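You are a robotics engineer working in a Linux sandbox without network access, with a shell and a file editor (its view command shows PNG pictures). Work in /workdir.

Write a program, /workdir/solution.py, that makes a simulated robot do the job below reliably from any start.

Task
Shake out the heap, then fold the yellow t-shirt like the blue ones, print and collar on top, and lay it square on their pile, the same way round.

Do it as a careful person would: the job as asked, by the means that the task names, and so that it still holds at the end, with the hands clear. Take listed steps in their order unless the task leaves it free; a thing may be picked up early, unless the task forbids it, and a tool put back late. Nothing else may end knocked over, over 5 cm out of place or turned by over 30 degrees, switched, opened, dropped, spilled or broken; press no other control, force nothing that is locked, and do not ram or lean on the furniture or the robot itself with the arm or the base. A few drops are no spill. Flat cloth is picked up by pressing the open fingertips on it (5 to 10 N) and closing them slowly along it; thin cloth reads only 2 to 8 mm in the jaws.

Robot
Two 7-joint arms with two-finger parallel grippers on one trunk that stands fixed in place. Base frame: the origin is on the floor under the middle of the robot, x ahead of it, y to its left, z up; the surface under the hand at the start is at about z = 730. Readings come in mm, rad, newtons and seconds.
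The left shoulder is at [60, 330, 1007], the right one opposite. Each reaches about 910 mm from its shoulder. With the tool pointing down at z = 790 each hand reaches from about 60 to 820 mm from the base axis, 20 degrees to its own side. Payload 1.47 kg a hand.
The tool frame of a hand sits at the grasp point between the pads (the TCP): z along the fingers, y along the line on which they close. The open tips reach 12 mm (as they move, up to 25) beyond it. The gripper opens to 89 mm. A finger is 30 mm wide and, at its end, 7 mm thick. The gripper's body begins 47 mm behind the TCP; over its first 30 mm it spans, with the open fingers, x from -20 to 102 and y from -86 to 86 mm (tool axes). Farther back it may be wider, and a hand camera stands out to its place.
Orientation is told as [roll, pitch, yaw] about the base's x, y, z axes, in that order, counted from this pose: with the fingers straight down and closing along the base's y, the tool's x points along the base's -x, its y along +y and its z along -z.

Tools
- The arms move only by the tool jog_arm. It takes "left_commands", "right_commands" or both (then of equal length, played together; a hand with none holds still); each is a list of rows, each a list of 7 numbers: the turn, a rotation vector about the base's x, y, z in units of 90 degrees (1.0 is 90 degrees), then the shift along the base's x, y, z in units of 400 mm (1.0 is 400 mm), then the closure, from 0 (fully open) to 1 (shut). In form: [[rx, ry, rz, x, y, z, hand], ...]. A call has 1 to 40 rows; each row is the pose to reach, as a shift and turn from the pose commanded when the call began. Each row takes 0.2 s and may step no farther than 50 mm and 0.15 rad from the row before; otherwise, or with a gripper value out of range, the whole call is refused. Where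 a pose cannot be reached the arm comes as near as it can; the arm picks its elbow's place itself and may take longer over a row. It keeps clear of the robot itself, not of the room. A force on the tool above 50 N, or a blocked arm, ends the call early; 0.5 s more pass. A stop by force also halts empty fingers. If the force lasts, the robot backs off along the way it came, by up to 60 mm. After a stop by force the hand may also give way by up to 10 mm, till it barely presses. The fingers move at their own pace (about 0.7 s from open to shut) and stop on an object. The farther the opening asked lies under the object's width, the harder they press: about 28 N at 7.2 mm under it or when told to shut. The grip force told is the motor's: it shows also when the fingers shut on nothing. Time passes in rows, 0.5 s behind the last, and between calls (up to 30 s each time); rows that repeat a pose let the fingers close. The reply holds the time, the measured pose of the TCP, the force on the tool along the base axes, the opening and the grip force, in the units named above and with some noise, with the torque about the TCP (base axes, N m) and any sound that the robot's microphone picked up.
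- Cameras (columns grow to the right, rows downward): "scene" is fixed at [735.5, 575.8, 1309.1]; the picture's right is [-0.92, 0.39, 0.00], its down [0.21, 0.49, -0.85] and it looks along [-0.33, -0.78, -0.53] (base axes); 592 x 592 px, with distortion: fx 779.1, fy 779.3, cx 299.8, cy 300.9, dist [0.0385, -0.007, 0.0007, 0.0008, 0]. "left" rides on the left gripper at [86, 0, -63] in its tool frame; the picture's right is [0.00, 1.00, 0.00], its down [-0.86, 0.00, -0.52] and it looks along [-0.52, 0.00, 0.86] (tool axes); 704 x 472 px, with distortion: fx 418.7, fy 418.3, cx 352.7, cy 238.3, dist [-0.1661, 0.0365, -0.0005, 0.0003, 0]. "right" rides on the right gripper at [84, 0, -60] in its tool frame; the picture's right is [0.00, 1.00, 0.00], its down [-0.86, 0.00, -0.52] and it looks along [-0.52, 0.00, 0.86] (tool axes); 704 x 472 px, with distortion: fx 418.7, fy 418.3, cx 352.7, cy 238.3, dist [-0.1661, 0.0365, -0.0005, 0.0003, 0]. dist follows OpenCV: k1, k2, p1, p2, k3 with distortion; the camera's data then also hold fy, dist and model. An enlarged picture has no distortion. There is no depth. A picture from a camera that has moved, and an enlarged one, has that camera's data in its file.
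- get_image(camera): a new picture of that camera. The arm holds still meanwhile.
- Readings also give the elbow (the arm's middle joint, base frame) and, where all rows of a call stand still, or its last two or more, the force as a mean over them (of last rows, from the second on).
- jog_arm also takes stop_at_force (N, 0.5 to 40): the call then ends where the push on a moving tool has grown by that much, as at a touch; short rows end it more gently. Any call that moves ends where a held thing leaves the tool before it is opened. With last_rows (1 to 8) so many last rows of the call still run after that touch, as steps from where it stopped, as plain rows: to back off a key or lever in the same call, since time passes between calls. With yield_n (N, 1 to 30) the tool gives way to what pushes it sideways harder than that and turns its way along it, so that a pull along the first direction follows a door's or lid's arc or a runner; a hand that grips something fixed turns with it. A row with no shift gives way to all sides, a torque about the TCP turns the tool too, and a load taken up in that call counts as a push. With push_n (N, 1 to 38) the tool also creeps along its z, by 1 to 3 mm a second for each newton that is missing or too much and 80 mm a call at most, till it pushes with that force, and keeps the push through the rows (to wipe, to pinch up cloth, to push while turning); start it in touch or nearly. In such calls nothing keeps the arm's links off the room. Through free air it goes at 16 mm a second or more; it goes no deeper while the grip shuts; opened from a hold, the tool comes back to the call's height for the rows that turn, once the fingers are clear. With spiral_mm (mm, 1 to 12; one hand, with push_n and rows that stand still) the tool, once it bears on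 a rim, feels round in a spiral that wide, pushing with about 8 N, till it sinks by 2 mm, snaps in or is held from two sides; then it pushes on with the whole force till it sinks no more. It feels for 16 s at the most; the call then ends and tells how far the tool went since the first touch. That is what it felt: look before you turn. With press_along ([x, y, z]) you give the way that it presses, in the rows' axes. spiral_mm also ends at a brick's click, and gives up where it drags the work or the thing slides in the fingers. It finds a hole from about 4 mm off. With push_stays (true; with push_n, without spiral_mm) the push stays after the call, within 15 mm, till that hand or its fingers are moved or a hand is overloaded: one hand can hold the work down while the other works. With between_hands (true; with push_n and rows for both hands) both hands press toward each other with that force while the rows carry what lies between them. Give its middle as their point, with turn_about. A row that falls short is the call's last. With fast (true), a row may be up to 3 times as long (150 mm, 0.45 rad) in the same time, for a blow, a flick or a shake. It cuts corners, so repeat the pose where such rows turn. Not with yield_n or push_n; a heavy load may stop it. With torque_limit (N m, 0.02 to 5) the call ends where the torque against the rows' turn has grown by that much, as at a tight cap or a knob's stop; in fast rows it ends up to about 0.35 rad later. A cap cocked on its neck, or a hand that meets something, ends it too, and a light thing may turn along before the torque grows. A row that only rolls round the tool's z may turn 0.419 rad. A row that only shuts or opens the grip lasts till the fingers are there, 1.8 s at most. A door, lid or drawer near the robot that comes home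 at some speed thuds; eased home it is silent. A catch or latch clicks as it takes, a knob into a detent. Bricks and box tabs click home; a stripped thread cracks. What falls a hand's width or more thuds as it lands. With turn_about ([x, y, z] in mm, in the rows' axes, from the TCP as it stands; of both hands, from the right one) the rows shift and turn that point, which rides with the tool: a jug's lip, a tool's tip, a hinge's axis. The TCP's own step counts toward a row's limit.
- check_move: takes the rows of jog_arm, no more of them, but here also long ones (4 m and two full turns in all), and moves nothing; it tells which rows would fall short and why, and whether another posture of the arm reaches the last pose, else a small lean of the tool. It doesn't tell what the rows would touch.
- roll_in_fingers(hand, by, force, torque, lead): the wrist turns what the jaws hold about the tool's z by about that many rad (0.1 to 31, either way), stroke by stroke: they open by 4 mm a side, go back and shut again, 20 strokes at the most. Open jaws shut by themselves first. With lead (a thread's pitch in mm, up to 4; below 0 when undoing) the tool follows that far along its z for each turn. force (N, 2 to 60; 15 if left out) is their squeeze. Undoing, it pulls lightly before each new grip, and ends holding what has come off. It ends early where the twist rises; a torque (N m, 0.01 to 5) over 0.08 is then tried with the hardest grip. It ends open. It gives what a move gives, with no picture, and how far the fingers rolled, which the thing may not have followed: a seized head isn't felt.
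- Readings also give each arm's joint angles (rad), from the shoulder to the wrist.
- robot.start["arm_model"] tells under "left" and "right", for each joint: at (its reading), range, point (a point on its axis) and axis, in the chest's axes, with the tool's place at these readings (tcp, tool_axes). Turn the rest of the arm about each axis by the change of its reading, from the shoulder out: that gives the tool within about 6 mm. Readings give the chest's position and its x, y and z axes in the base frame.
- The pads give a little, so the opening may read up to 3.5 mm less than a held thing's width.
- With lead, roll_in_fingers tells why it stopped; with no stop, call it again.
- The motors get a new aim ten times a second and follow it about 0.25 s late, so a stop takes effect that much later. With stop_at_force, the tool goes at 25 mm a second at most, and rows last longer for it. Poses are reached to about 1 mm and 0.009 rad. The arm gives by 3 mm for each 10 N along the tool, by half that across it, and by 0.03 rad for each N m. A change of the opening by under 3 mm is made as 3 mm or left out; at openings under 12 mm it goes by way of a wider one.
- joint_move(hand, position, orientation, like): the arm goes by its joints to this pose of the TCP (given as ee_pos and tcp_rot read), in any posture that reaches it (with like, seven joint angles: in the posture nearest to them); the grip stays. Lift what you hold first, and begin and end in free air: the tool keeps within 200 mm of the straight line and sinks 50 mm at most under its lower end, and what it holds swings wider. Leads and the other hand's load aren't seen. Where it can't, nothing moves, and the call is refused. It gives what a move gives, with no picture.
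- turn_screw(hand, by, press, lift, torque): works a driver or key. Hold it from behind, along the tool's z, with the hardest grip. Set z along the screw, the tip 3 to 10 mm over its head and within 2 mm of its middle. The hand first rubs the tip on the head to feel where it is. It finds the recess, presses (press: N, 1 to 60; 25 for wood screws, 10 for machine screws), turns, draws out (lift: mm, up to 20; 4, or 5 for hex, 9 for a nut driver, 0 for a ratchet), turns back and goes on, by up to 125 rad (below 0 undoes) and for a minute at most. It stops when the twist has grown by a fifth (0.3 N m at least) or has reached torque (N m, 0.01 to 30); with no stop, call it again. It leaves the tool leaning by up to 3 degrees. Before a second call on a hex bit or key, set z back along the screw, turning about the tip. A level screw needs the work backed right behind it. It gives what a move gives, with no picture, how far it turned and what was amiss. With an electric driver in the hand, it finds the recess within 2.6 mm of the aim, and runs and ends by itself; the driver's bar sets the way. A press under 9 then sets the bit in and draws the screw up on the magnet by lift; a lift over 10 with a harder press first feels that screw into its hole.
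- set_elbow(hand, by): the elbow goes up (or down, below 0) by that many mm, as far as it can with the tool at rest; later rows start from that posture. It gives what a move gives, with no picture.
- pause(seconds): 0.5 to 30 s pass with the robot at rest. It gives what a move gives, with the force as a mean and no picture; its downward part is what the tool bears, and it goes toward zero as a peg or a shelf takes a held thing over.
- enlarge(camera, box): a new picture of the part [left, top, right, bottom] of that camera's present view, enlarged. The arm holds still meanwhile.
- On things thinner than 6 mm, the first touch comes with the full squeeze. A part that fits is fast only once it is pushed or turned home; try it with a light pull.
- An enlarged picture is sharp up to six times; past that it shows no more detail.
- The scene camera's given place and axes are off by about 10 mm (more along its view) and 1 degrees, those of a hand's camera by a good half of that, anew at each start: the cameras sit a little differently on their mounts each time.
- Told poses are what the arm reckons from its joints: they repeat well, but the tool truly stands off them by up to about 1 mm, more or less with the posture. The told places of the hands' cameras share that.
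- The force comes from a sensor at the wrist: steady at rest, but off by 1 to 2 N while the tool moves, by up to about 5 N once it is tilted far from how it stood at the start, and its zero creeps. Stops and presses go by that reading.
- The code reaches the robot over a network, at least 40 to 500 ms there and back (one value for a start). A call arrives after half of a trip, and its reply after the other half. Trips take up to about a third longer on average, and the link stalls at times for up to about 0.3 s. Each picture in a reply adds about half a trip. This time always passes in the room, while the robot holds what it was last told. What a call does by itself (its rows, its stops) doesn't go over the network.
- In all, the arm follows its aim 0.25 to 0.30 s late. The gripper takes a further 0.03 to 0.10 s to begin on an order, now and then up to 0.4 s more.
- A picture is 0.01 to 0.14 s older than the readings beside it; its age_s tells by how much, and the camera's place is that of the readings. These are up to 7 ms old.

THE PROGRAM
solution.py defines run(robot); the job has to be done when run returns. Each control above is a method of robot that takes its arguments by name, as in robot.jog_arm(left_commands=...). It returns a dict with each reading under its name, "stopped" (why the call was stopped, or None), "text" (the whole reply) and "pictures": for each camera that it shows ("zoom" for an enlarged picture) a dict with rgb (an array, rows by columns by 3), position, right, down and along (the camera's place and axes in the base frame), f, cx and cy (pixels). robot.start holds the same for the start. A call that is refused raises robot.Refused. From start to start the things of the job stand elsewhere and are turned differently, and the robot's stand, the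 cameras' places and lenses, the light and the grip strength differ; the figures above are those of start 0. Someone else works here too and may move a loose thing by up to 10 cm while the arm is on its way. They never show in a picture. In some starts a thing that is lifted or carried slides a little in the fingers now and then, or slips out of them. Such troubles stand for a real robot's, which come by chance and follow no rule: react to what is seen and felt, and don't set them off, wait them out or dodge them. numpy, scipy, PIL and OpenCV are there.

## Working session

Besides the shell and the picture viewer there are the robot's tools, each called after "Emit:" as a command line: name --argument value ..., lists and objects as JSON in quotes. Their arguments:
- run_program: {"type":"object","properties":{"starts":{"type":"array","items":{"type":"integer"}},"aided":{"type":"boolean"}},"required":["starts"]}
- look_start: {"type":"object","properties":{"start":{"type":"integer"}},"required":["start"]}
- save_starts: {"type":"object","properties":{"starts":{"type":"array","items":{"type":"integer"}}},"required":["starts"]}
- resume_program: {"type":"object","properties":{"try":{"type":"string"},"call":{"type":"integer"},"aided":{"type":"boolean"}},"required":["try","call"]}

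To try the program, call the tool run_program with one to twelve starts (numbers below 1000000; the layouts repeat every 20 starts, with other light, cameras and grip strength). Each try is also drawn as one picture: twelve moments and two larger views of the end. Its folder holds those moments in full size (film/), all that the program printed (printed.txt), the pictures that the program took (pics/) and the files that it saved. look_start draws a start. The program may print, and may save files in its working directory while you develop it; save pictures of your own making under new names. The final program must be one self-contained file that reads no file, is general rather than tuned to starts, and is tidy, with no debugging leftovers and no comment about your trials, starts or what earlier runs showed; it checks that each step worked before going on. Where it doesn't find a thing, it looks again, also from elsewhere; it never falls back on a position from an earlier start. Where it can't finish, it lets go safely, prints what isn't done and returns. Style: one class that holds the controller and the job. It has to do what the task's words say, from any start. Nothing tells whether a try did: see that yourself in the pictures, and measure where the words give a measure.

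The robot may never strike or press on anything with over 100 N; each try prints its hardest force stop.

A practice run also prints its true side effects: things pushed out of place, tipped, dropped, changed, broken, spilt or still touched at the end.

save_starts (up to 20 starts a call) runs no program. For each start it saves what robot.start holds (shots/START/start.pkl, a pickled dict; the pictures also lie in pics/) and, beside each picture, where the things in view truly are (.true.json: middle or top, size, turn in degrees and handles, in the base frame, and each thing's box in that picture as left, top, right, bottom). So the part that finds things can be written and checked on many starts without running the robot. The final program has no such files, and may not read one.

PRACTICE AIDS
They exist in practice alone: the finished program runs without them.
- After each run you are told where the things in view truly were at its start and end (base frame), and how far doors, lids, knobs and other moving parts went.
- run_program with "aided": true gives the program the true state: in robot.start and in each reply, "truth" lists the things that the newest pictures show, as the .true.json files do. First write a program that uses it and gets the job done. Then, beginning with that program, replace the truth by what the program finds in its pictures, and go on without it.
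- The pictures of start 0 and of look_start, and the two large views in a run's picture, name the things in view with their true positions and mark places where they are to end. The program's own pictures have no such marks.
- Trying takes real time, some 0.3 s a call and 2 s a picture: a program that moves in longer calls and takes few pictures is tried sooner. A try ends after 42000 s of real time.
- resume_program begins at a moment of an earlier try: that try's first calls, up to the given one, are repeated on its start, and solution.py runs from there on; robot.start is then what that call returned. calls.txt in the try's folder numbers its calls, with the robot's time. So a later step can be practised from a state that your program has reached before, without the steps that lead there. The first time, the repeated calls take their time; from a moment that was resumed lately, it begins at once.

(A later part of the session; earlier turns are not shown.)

```bash
cd /workdir/dev; cat r.py t9.py t14.py t15.py t16.py lg.py; for s in 3 23 7 27 5 1 0 4 6 12 13 16; do echo == $s; grep -E "VARIANT|TROUBLE|MOVE|SMOOTH|STRIP|PILE|GRIP|PLACED|PATTED" ../runs/015_start$s/log.txt | cut -c1-250; done
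```

```text
exec(open('/workdir/dev/t1.py').read().split("if __name__")[0]); exec(open('/workdir/src/d_shape.py').read())
import os,re
def files(run,s,pat): return [f for f in sorted(glob.glob(f'/workdir/runs/{run:03d}_start{s}/p_*.pkl')) if re.search(pat,os.path.basename(f))]
def topof(f,h=735):
    z=load(f); return overhead(remount(z,z['mount']),h),z
def clothof(f,h=735,col='yellow'):
    top,z=topof(f,h); c=find_cloth(top,z['wood'],col)
    if c: c.truth=[t for t in z['truth'] or [] if 'yellow' in t['name']]; c.held=z['held']
    return c
def grid(im):
    for x in range(300,801,100):
        for y in range(-1000,201,100): cv2.drawMarker(im,px([x,y]),(0,0,255),cv2.MARKER_CROSS,7,1)
    return im
def starts(run): return sorted(int(d.split('start')[1]) for d in glob.glob(f'/workdir/runs/{run:03d}_start*'))
exec(open('/workdir/dev/r.py').read())
run=int(sys.argv[1]); ims=[]; N=int(os.environ.get("N",7))
for s in map(int,sys.argv[2:]):
    L=open(f'/workdir/runs/{run:03d}_start{s}/log.txt').read().split('\n')
    row=[]
    for f in files(run,s,'zoom_lay_flat')[:N]:
        n=int(os.path.basename(f)[2:5]); top,z=topof(f); im=top.copy()
        i=[k for k,l in enumerate(L) if l.startswith(f'   pic {n} zoom')][0]; note=''
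        for l in L[i+1:]:
            if 'zoom' in l: break
            if l.startswith('SPREAD'):
                note+='H' if l.split()[1]=='True' else 'S'
                for a,col in zip(re.findall(r'\[(.*?)\]',l),((255,0,0),(0,0,255))):
                    p=np.array([float(x) for x in a.split(',')]); cv2.line(im,px(p[:2]+16*toward(p[3]+90)),px(p[:2]-16*toward(p[3]+90)),col,4)
            if 'left the tool' in l: note+='!'
            if 'put_down' in l and 'P' not in note: note+='P'
            if 'out of reach' in l: note+='R'
            if 'other arm' in l: note+='A'
            if 'drag_in' in l and 'D' not in note: note+='D'
        t=[t for t in z['truth'] or [] if 'yellow' in t['name']]
        if t:
            for k,c in enumerate(t[0]['own_corners']): cv2.circle(im,px(c),7,(0,160,0) if k<2 else (255,0,255),2)
        row.append(crop(im,f'{s} {note}',830,270,130,-500))
    ims+=row+[np.zeros_like(row[0])]*(N-len(row))
sheet(ims,N,'a',0.55)
exec(open('/workdir/dev/r.py').read())
ims=[]; run=int(sys.argv[1])
hand=lambda fs:[f for f in fs if abs(load(f)['along'][2])>.9]
for s in map(int,sys.argv[2:]):
    fs=files(run,s,'zoom_lay_flat')[-1:]+files(run,s,'zoom_fold_sides')
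    row=[crop(grid(topof(f,738)[0]),f'{s}',790,280,150,-360) for f in fs]
    js=hand(files(run,s,'zoom_inspect'))
    for f in js[:1]:
        c=load(f)['position']; top=topof(f,792)[0]; row.append(crop(top,f'{s}',c[0]+190,c[0]-150,c[1]+170,c[1]-170))
    row=[cv2.resize(r,row[0].shape[1::-1]) for r in row]
    ims+=row+[np.zeros_like(row[0])]*(4-len(row))
sheet(ims,4,'a',1.0)
exec(open('/workdir/dev/r.py').read())
run=int(sys.argv[1]); ims=[]
for s in map(int,sys.argv[2:]):
    fs=[f for f in files(run,s,'zoom_(lay_on_pile|inspect)') if abs(load(f)['along'][2])<.9]
    row=[cv2.putText(cv2.resize(np.ascontiguousarray(load(f)['rgb']),(400,400),interpolation=cv2.INTER_AREA),f'{s} '+os.path.basename(f)[11:-4],(4,18),0,.6,(255,0,0),2) for f in fs][:4]
    ims+=row+[np.zeros((400,400,3),np.uint8)]*(4-len(row))
sheet(ims,4,'a',1)
exec(open('/workdir/dev/r.py').read())
run=int(sys.argv[1])
for s in starts(run):
    L=open(f'/workdir/runs/{run:03d}_start{s}/log.txt').read()
    fs=files(run,s,'zoom_fold_sides')
    if not fs: continue
    f0=[f for f in files(run,s,'zoom_lay_flat') if f<fs[0]][-1]; c=clothof(f0); fr=fit_shirt(c)
    print(s,re.search('VARIANT (.*)',L)[1])
    for f in [f0]+fs[:2]:
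        c=clothof(f,738); t=c.truth[0]; own=to_local(fr,np.array(t['own_corners'])[:,:2]); z=np.array(t['own_corners'])[:,2]-730
        lo,hi=extents(to_local(fr,c.edge),1,[60,130,220,300,380])
        print('   ',' '.join(f'({u:.0f},{v:.0f},{h:.0f})' for (u,v),h in zip(own,z)),'neck',to_local(fr,np.array(t['neck'][:2])).round(),'pink',to_local(fr,c.pink.mean(0)).round(),'top',t['top_z']-730,lo.round(),hi.round())
import sys,re
def brief(path,pat='.'):
    out=[];t0=r0=0
    for l in open(path):
        m=re.match(r'\[([\d.]+) real (\d+)\] (\w+) (\S*) ?(n=\d+)?',l)
        if not m:
            if not l.startswith(('   truth','pinch')) and re.search(pat,l): out.append(l.strip()[:150])
            continue
        t,r=float(m[1]),int(m[2])
        hs=re.findall(r'([LR]) \[\s*(\S+)\s+(\S+)\s+([\d.]+)\s*\] w([\d.]+) F\[(.*?)\]',l)
        tail=l.split(']')[-1].strip()[:90]
        s=f"{t:.0f} {m[4]} {m[5] or ''} {t-t0:.1f}s/{r-r0} "+' '.join(f"{h[0]}z{float(h[3]):.0f} w{h[4]} F{','.join(str(round(float(x))) for x in h[5].split(','))}" for h in hs)+' '+tail
        if re.search(pat,s): out.append(s)
        t0,r0=t,r
    return out
if __name__=='__main__':
    print('\n'.join(brief(sys.argv[1],sys.argv[2] if len(sys.argv)>2 else '.')))
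== 3
VARIANT 3 ((60, 258), (150, 145, 10), 4, 52)
MOVE shaken
MOVE laid
SMOOTH namespace(frame=array([ 754.1, -135.3,  174.8]), length=np.float64(408.846585250923))
STRIP {'frame': [504.43, -104.75, -3.69], 'size': [402.16, 175.83], 'fill': 1.0, 'sticking_out': 12.17}
PILE [ 483.8 -710.5  -17.2] {'frame': [447.64, -347.16, 9.87], 'size': [215.24, 175.54], 'fill': 0.99, 'sticking_out': 8.3, 'emblem': [-33.53, 34.93]} 782.2961269416834
GRIP [ 489.4 -103.2   -3.7] 177.38646405346392
PLACED {'frame': [436.24, -348.48, 11.74], 'size': [213.62, 200.92], 'fill': 0.99, 'sticking_out': 10.51, 'emblem': [-15.36, 28.86], 'neat': 1.0, 'square': 1.0} 899 1201
PATTED {'frame': [435.84, -348.57, 11.79], 'size': [216.59, 204.78], 'fill': 0.99, 'sticking_out': 11.05, 'emblem': [-14.56, 28.44], 'neat': 1.0, 'square': 1.0}
== 23
VARIANT 23 ((60, 245), (150, 135, 10), 10, 52)
MOVE shaken
MOVE laid
SMOOTH namespace(frame=array([ 738.7, -125.5,  177. ]), length=np.float64(393.66862218926684))
MOVE shaken
TROUBLE the cloth slipped from the fingers
MOVE laid
SMOOTH namespace(frame=array([ 745.9, -120.4,  177.6]), length=np.float64(404.3486832315508))
MOVE shaken
MOVE laid
MOVE laid
MOVE laid
SMOOTH namespace(frame=array([ 734.8, -156. ,  173.5]), length=np.float64(395.60494800995184))
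MOVE shaken
== 7
VARIANT 7 ((40, 266), (165, 160, 10), 4, 58)
MOVE shaken
MOVE laid
SMOOTH namespace(frame=array([ 740.3, -144.3,  174.5]), length=np.float64(396.7023526897722))
MOVE shaken
MOVE shaken
MOVE shaken
MOVE shaken
MOVE shaken
MOVE laid
SMOOTH namespace(frame=array([ 747.3, -111.6,  177.5]), length=np.float64(398.06116954840365))
MOVE laid
== 27
VARIANT 27 ((-90, 300), (150, 150, 10), -4, 52)
MOVE shaken
MOVE laid
MOVE laid
STRIP {'frame': [519.27, -132.27, -12.25], 'size': [421.68, 161.86], 'fill': 1.04, 'sticking_out': 20.6}
PILE [ 508.5 -735.4   -7.7] {'frame': [447.99, -371.44, 5.32], 'size': [215.22, 176.08], 'fill': 0.99, 'sticking_out': 7.9, 'emblem': [-33.25, 35.15]} 779.6155559983174
GRIP [ 512.9 -131.1  -12.2] 161.96853657709937
PLACED {'frame': [443.87, -376.3, 7.15], 'size': [226.08, 195.05], 'fill': 0.97, 'sticking_out': 9.2, 'emblem': [-20.81, 40.75], 'neat': 1.0, 'square': 1.0} 862 1180
PATTED {'frame': [443.63, -375.91, 7.67], 'size': [226.37, 196.21], 'fill': 0.97, 'sticking_out': 8.96, 'emblem': [-18.87, 40.68], 'neat': 1.0, 'square': 1.0}
== 5
VARIANT 5 ((75, 262), (135, 135, 10), 4, 58)
MOVE shaken
MOVE laid
MOVE laid
SMOOTH namespace(frame=array([735.7, -97.2, 179.7]), length=np.float64(394.0600273560033))
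STRIP {'frame': [505.79, -98.97, 0.75], 'size': [419.13, 182.82], 'fill': 1.01, 'sticking_out': 16.19}
PILE [ 476.6 -803.   -24. ] {'frame': [445.82, -348.77, 13.51], 'size': [215.54, 176.13], 'fill': 0.99, 'sticking_out': 8.1, 'emblem': [-33.2, 35.0]} 779.2216789760657
GRIP [500.1 -98.7   0.7] 184.88910706878693
PLACED {'frame': [436.73, -352.31, 10.61], 'size': [225.07, 205.43], 'fill': 1.0, 'sticking_out': 15.9, 'emblem': [-31.88, 29.6], 'neat': 0.0, 'square': 1.0} 895 1189
PATTED {'frame': [437.19, -351.61, 10.92], 'size': [225.16, 205.65], 'fill': 1.0, 'sticking_out': 15.0, 'emblem': [-30.81, 28.96], 'neat': 0.0, 'square': 1.0}
TROUBLE the shirt isn't folded neatly
== 1
VARIANT 1 ((-90, 300), (150, 145, 16), 4, 46)
MOVE shaken
MOVE laid
MOVE laid
SMOOTH namespace(frame=array([ 736.4, -175.4,  168.3]), length=np.float64(401.069269518835))
MOVE shaken
MOVE laid
MOVE laid
MOVE laid
MOVE shaken
MOVE shaken
== 0
VARIANT 0 ((60, 258), (150, 145, 10), 10, 52)
MOVE shaken
MOVE shaken
MOVE shaken
MOVE turned
MOVE shaken
MOVE shaken
MOVE laid
SMOOTH namespace(frame=array([ 750.3, -109.9,  178.4]), length=np.float64(400.88289282794045))
STRIP {'frame': [501.72, -105.6, -3.6], 'size': [400.76, 179.23], 'fill': 1.01, 'sticking_out': 15.61}
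PILE [ 475.8 -713.1   15.4] {'frame': [447.92, -335.91, 1.45], 'size': [216.28, 175.89], 'fill': 0.99, 'sticking_out': 8.4, 'emblem': [-33.56, 34.97]} 777.9110297981474
GRIP [ 482.3 -103.4   -3.8] 178.7530841308518
PLACED {'frame': [446.41, -343.36, 4.35], 'size': [228.87, 207.98], 'fill': 0.97, 'sticking_out': 11.26, 'emblem': [-21.73, 41.29], 'neat': 0.0, 'square': 1.0} 814 1196
TROUBLE the shirt isn't folded neatly
== 4
VARIANT 4 ((60, 258), (165, 150, 10), 4, 52)
MOVE shaken
MOVE laid
SMOOTH namespace(frame=array([ 751.3, -113.7,  178.1]), length=np.float64(400.6770092947337))
MOVE shaken
MOVE shaken
MOVE shaken
MOVE laid
SMOOTH namespace(frame=array([ 748.5, -134.8,  173.5]), length=np.float64(408.0480015575574))
MOVE shaken
MOVE laid
SMOOTH namespace(frame=array([ 741. , -121. ,  176.4]), length=np.float64(399.696326311693))
MOVE shaken
== 6
VARIANT 6 ((45, 255), (150, 140, 10), -4, 58)
MOVE shaken
MOVE laid
TROUBLE a side didn't fold under
TROUBLE the sides aren't folded straight
STRIP {'frame': [552.5, -113.49, -4.45], 'size': [424.72, 180.32], 'fill': 1.03, 'sticking_out': 43.75}
PILE [ 510.3 -770.1   -3.5] {'frame': [447.45, -345.49, 3.22], 'size': [216.7, 176.82], 'fill': 0.99, 'sticking_out': 8.46, 'emblem': [-33.35, 35.17]} 778.9650139132158
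GRIP [ 547.1 -113.7   -4.4] 179.8272227196574
PLACED {'frame': [441.17, -341.63, 4.49], 'size': [232.38, 193.13], 'fill': 1.0, 'sticking_out': 14.79, 'emblem': [-21.99, 30.92], 'neat': 1.0, 'square': 1.0} 799 1198
PATTED {'frame': [440.44, -341.02, 4.41], 'size': [233.73, 195.62], 'fill': 1.0, 'sticking_out': 15.13, 'emblem': [-21.64, 30.14], 'neat': 0.0, 'square': 1.0}
TROUBLE the shirt isn't folded neatly
== 12
VARIANT 12 ((60, 258), (150, 145, 4), 4, 52)
MOVE shaken
MOVE shaken
MOVE shaken
MOVE turned
TROUBLE the cloth slipped from the fingers
MOVE laid
MOVE laid
MOVE laid
MOVE shaken
== 13
VARIANT 13 ((45, 255), (150, 135, 10), 4, 52)
MOVE shaken
MOVE laid
SMOOTH namespace(frame=array([ 749. , -123.4,  176. ]), length=np.float64(401.5101558168838))
STRIP {'frame': [494.28, -107.26, -5.8], 'size': [417.32, 179.71], 'fill': 1.01, 'sticking_out': 11.68}
PILE [ 521.3 -719.3   14.2] {'frame': [448.52, -342.95, 1.0], 'size': [215.52, 176.1], 'fill': 0.99, 'sticking_out': 7.67, 'emblem': [-33.31, 34.8]} 781.6810610392985
GRIP [ 486.2 -106.7   -5.8] 180.41374049304903
PLACED {'frame': [437.82, -339.76, 2.07], 'size': [226.58, 206.59], 'fill': 0.99, 'sticking_out': 13.42, 'emblem': [-23.01, 28.15], 'neat': 1.0, 'square': 1.0} 800 1192
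PATTED {'frame': [437.63, -339.54, 2.05], 'size': [224.46, 207.88], 'fill': 0.99, 'sticking_out': 12.7, 'emblem': [-22.71, 28.15], 'neat': 1.0, 'square': 1.0}
== 16
VARIANT 16 ((60, 258), (140, 140, 10), 10, 52)
TROUBLE the cloth slipped from the fingers
MOVE shaken
MOVE shaken
MOVE shaken
MOVE shaken
MOVE laid
STRIP {'frame': [543.31, -141.5, -9.87], 'size': [425.74, 170.56], 'fill': 1.02, 'sticking_out': 9.72}
PILE [ 511.2 -839.9   16.4] {'frame': [447.96, -365.98, 2.88], 'size': [217.98, 175.19], 'fill': 0.98, 'sticking_out': 9.02, 'emblem': [-33.85, 36.26]} 778.57784237913
GRIP [ 534.2 -139.5   -9.9] 169.6700151766364
PLACED {'frame': [442.27, -364.87, 5.49], 'size': [224.54, 190.87], 'fill': 0.99, 'sticking_out': 9.08, 'emblem': [-16.35, 41.72], 'neat': 1.0, 'square': 1.0} 825 1179
```

```bash
cd /workdir/dev; N=7 python3 t9.py 15 3 23 7 4 13 5
```

```text
(no output)
```

View /workdir/v/a.png

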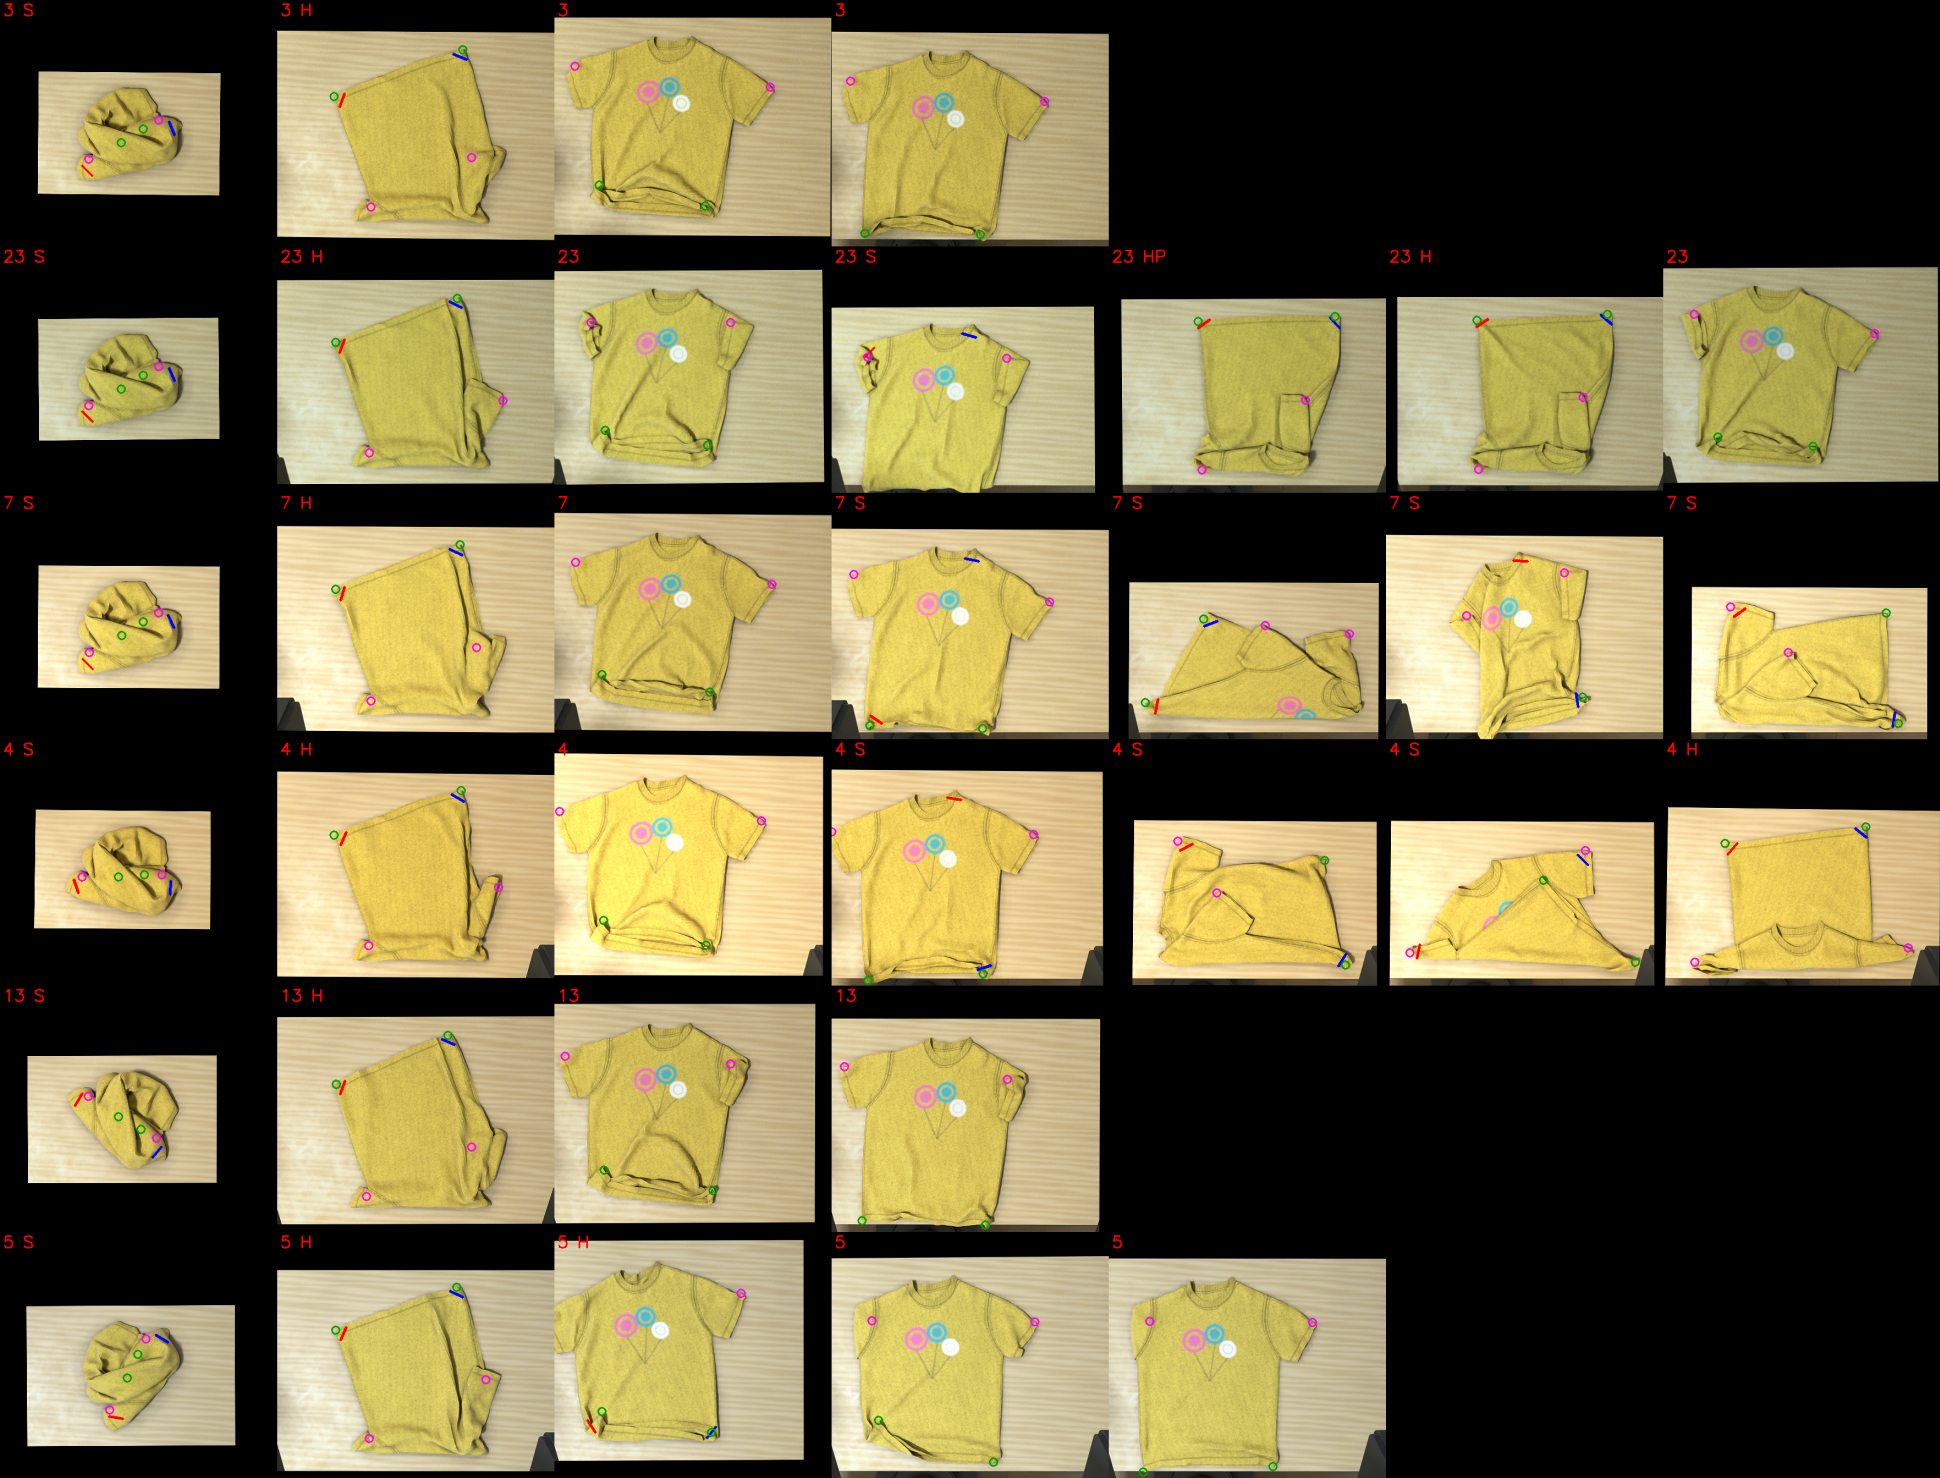

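```bash
cd /workdir/dev; N=7 python3 t9.py 15 27 1 0 6 12 16
```

```text
(no output)
```

View /workdir/v/a.png

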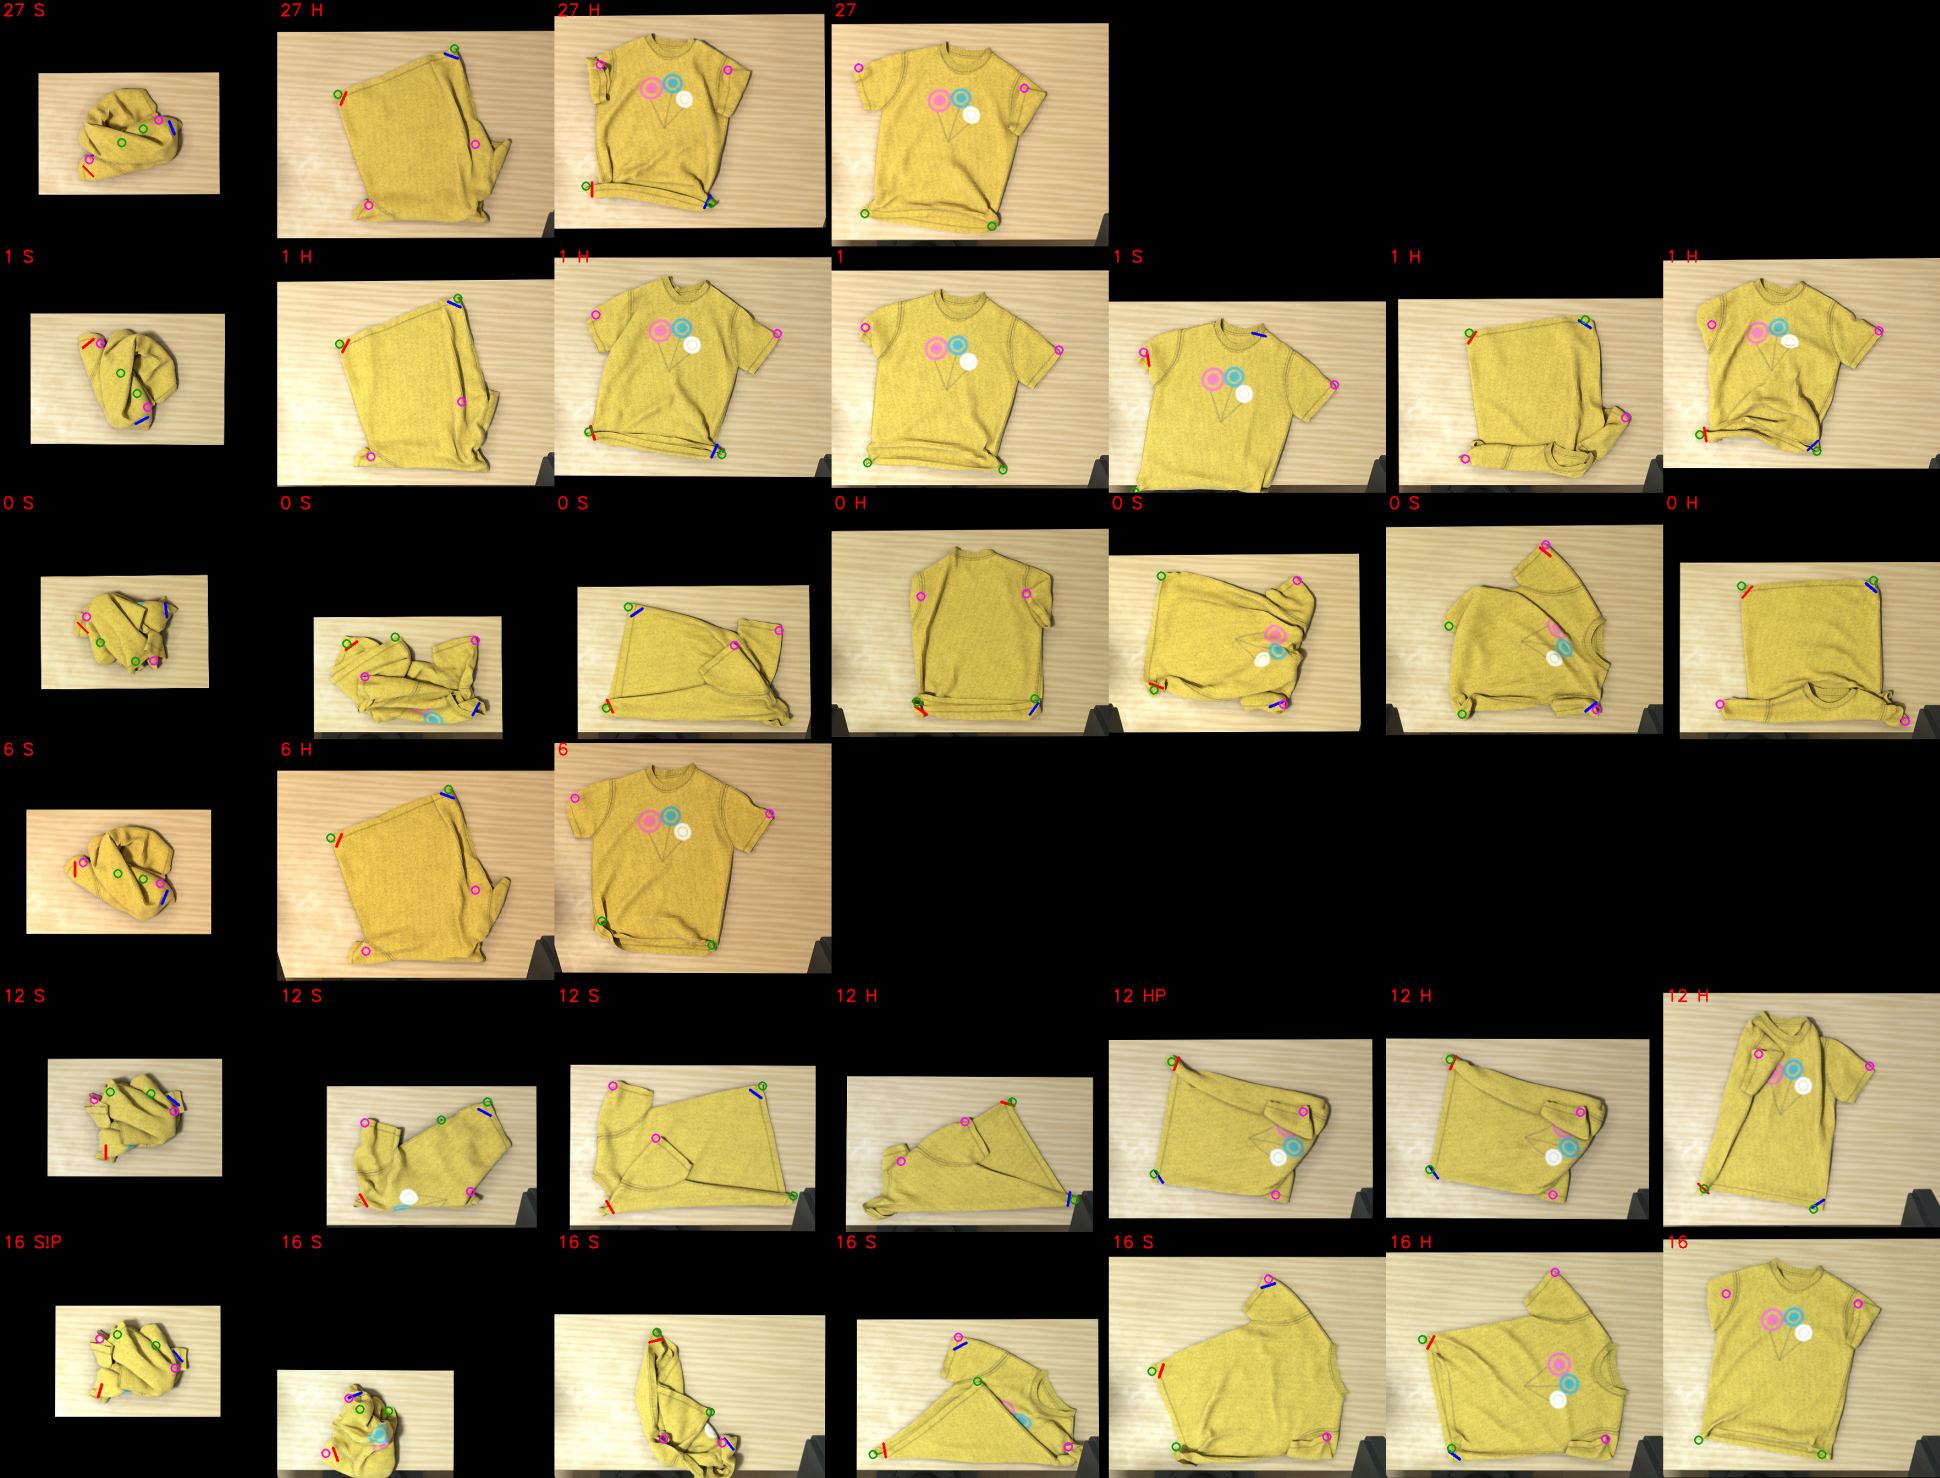

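```bash
cd /workdir/dev; sed -i 's/for f in files(run,s,.zoom_lay_flat.)\[:N\]:/for f in files(run,s,"zoom_lay_flat")[int(os.environ.get("O",0)):][:N]:/' t9.py; O=7 N=7 python3 t9.py 15 23 7 4 1 0 12
```

```text
(no output)
```

View /workdir/v/a.png

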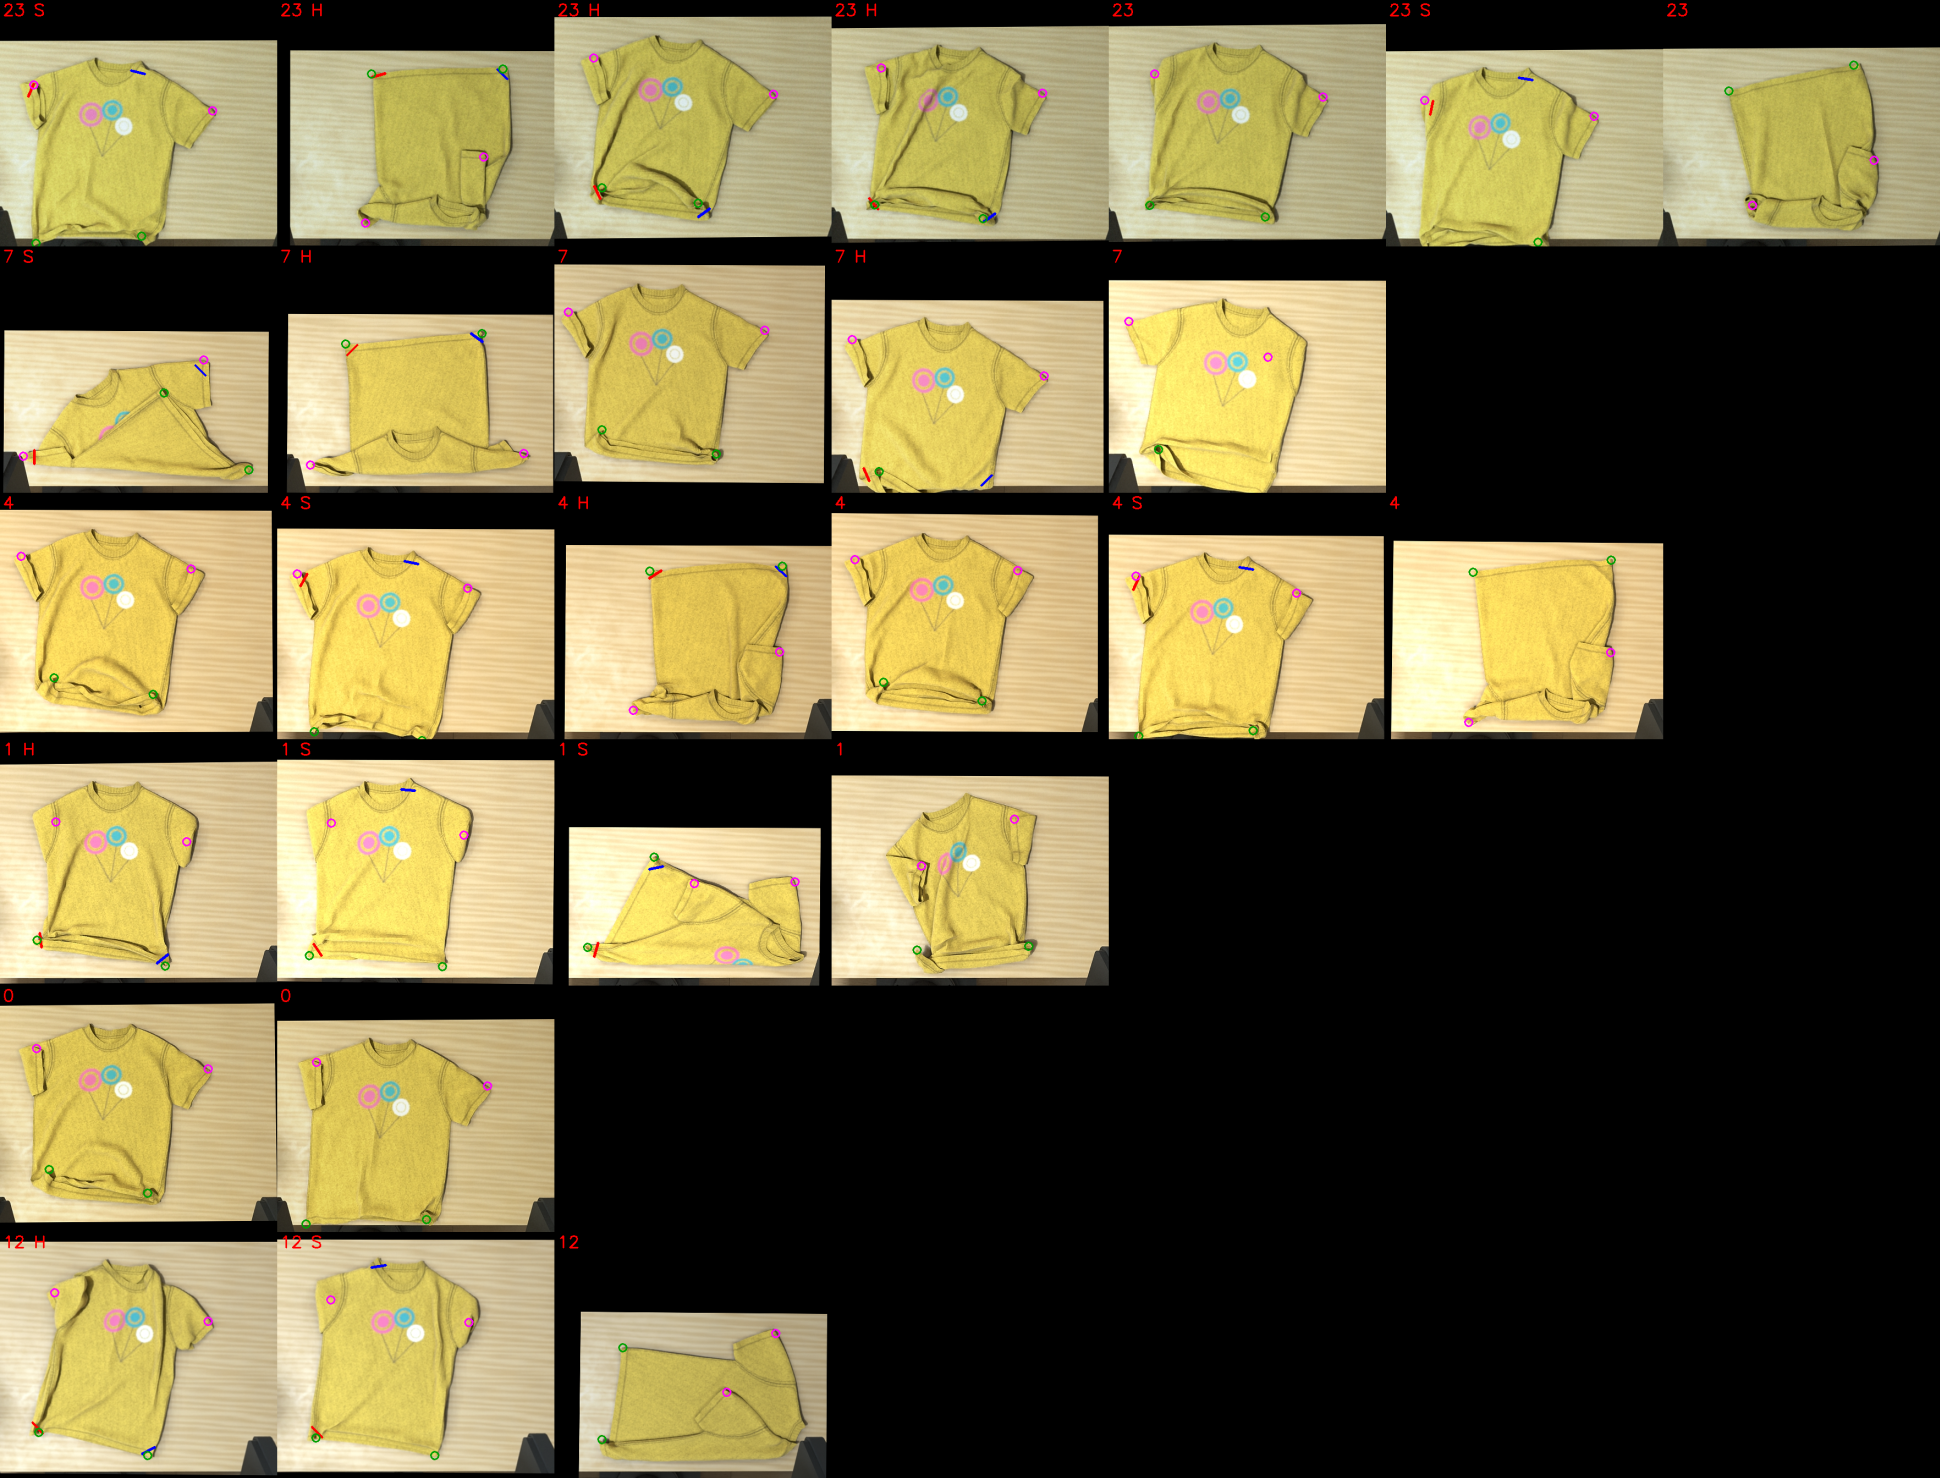

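```bash
cd /workdir/dev; python3 t14.py 15 3 27 5 0; cp ../v/a.png ../v/b.png; python3 t14.py 15 6 13 16; python3 t16.py 15
```

```text
0 0 ((60, 258), (150, 145, 10), 10, 52)
    (440,-157,7) (413,116,28) (102,235,6) (72,-156,16) neck [20.  7.] pink [142. -31.] top 32.0 [-159. -177. -156. -155. -156.] [162. 233. 155. 154. 146.]
    (440,-35,2) (409,107,29) (105,234,7) (108,27,1) neck [21.  7.] pink [146. -31.] top 32.0 [-82. -84. -89. -91. -91.] [159. 232. 151. 149. 141.]
    (432,-33,2) (414,82,3) (104,-24,5) (110,28,1) neck [18.  3.] pink [140. -34.] top 35.0 [-86. -86. -90. -91. -90.] [85. 89. 89. 88. 92.]
3 3 ((60, 258), (150, 145, 10), 4, 52)
    (435,-147,28) (416,114,26) (101,235,9) (93,-208,7) neck [16.  6.] pink [140. -38.] top 29.0 [-153. -220. -157. -157. -154.] [170. 232. 154. 149. 149.]
    (410,-52,2) (413,109,27) (105,232,10) (95,3,1) neck [15. -3.] pink [141. -39.] top 38.0 [-95. -95. -97. -96. -92.] [165. 232. 150. 145. 144.]
    (412,-50,2) (412,90,2) (108,-5,10) (96,4,1) neck [19.  1.] pink [139. -35.] top 40.0 [-94. -95. -94. -92. -89.] [79. 81. 84. 86. 85.]
5 5 ((75, 262), (135, 135, 10), 4, 58)
    (450,-145,7) (432,149,12) (103,234,6) (106,-137,4) neck [20. -4.] pink [149. -35.] top 19.0 [-142. -175. -160. -156. -152.] [169. 231. 158. 156. 156.]
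    (445,-77,2) (433,146,11) (101,232,7) (116,23,1) neck [ 18. -12.] pink [148. -40.] top 28.0 [-92. -94. -96. -93. -92.] [169. 230. 154. 154. 153.]
    (443,-76,2) (427,50,2) (104,4,11) (116,24,1) neck [17. -6.] pink [146. -30.] top 27.0 [-91. -91. -91. -89. -86.] [85. 89. 94. 96. 98.]
6 6 ((45, 255), (150, 140, 10), -4, 58)
    (372,-128,26) (409,124,21) (102,235,11) (99,-210,10) neck [19. -0.] pink [139. -37.] top 30.0 [-162. -223. -160. -156. -148.] [174. 233. 156. 149. 141.]
    (377,-117,34) (419,117,21) (107,229,11) (98,7,10) neck [19. -6.] pink [139. -41.] top 34.0 [ -94.  -97.  -99. -100. -126.] [163. 230. 149. 142. 135.]
    (401,-137,22) (430,55,2) (101,-32,5) (98,14,7) neck [21. -1.] pink [138. -31.] top 27.0 [ -91.  -91.  -92.  -94. -127.] [88. 85. 87. 89. 88.]
13 13 ((45, 255), (150, 135, 10), 4, 52)
    (440,-149,11) (424,131,27) (89,149,31) (96,-222,13) neck [20.  4.] pink [146. -32.] top 36.0 [-157. -222. -160. -157. -153.] [165. 185. 158. 154. 149.]
    (444,-67,2) (430,124,25) (92,148,30) (118,16,1) neck [21. -3.] pink [147. -36.] top 35.0 [-90. -89. -92. -95. -93.] [158. 185. 155. 149. 143.]
    (440,-66,2) (429,55,2) (103,23,12) (122,32,7) neck [22.  6.] pink [142. -32.] top 30.0 [-87. -87. -89. -96. -93.] [87. 88. 90. 89. 93.]
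16 16 ((60, 258), (140, 140, 10), 10, 52)
    (442,-159,3) (426,122,9) (74,145,16) (103,-153,1) neck [17. -6.] pink [144. -40.] top 21.0 [-165. -190. -156. -155. -156.] [169. 179. 152. 152. 145.]
    (442,-40,2) (424,117,7) (71,136,16) (117,29,1) neck [ 16. -16.] pink [137. -45.] top 25.0 [-86. -87. -91. -95. -98.] [167. 169. 143. 143. 135.]
    (441,-40,2) (429,63,2) (100,24,1) (127,-8,20) neck [ 18. -18.] pink [136. -43.] top 35.0 [-85. -85. -87. -90. -94.] [83. 83. 82. 86. 91.]
27 27 ((-90, 300), (150, 150, 10), -4, 52)
    (422,-160,9) (402,130,24) (81,149,15) (98,-229,14) neck [13.  3.] pink [141. -35.] top 26.0 [-168. -229. -157. -153. -140.] [162. 183. 152. 143. 141.]
    (430,-82,2) (407,114,24) (79,133,15) (99,22,2) neck [ 13. -14.] pink [140. -47.] top 30.0 [ -96.  -97. -100. -100. -103.] [149. 167. 136. 130. 126.]
    (425,-83,2) (418,65,2) (90,-19,5) (102,54,3) neck [ 9. -2.] pink [132. -34.] top 30.0 [ -78.  -80.  -86.  -91. -101.] [84. 78. 76. 81. 89.]
```

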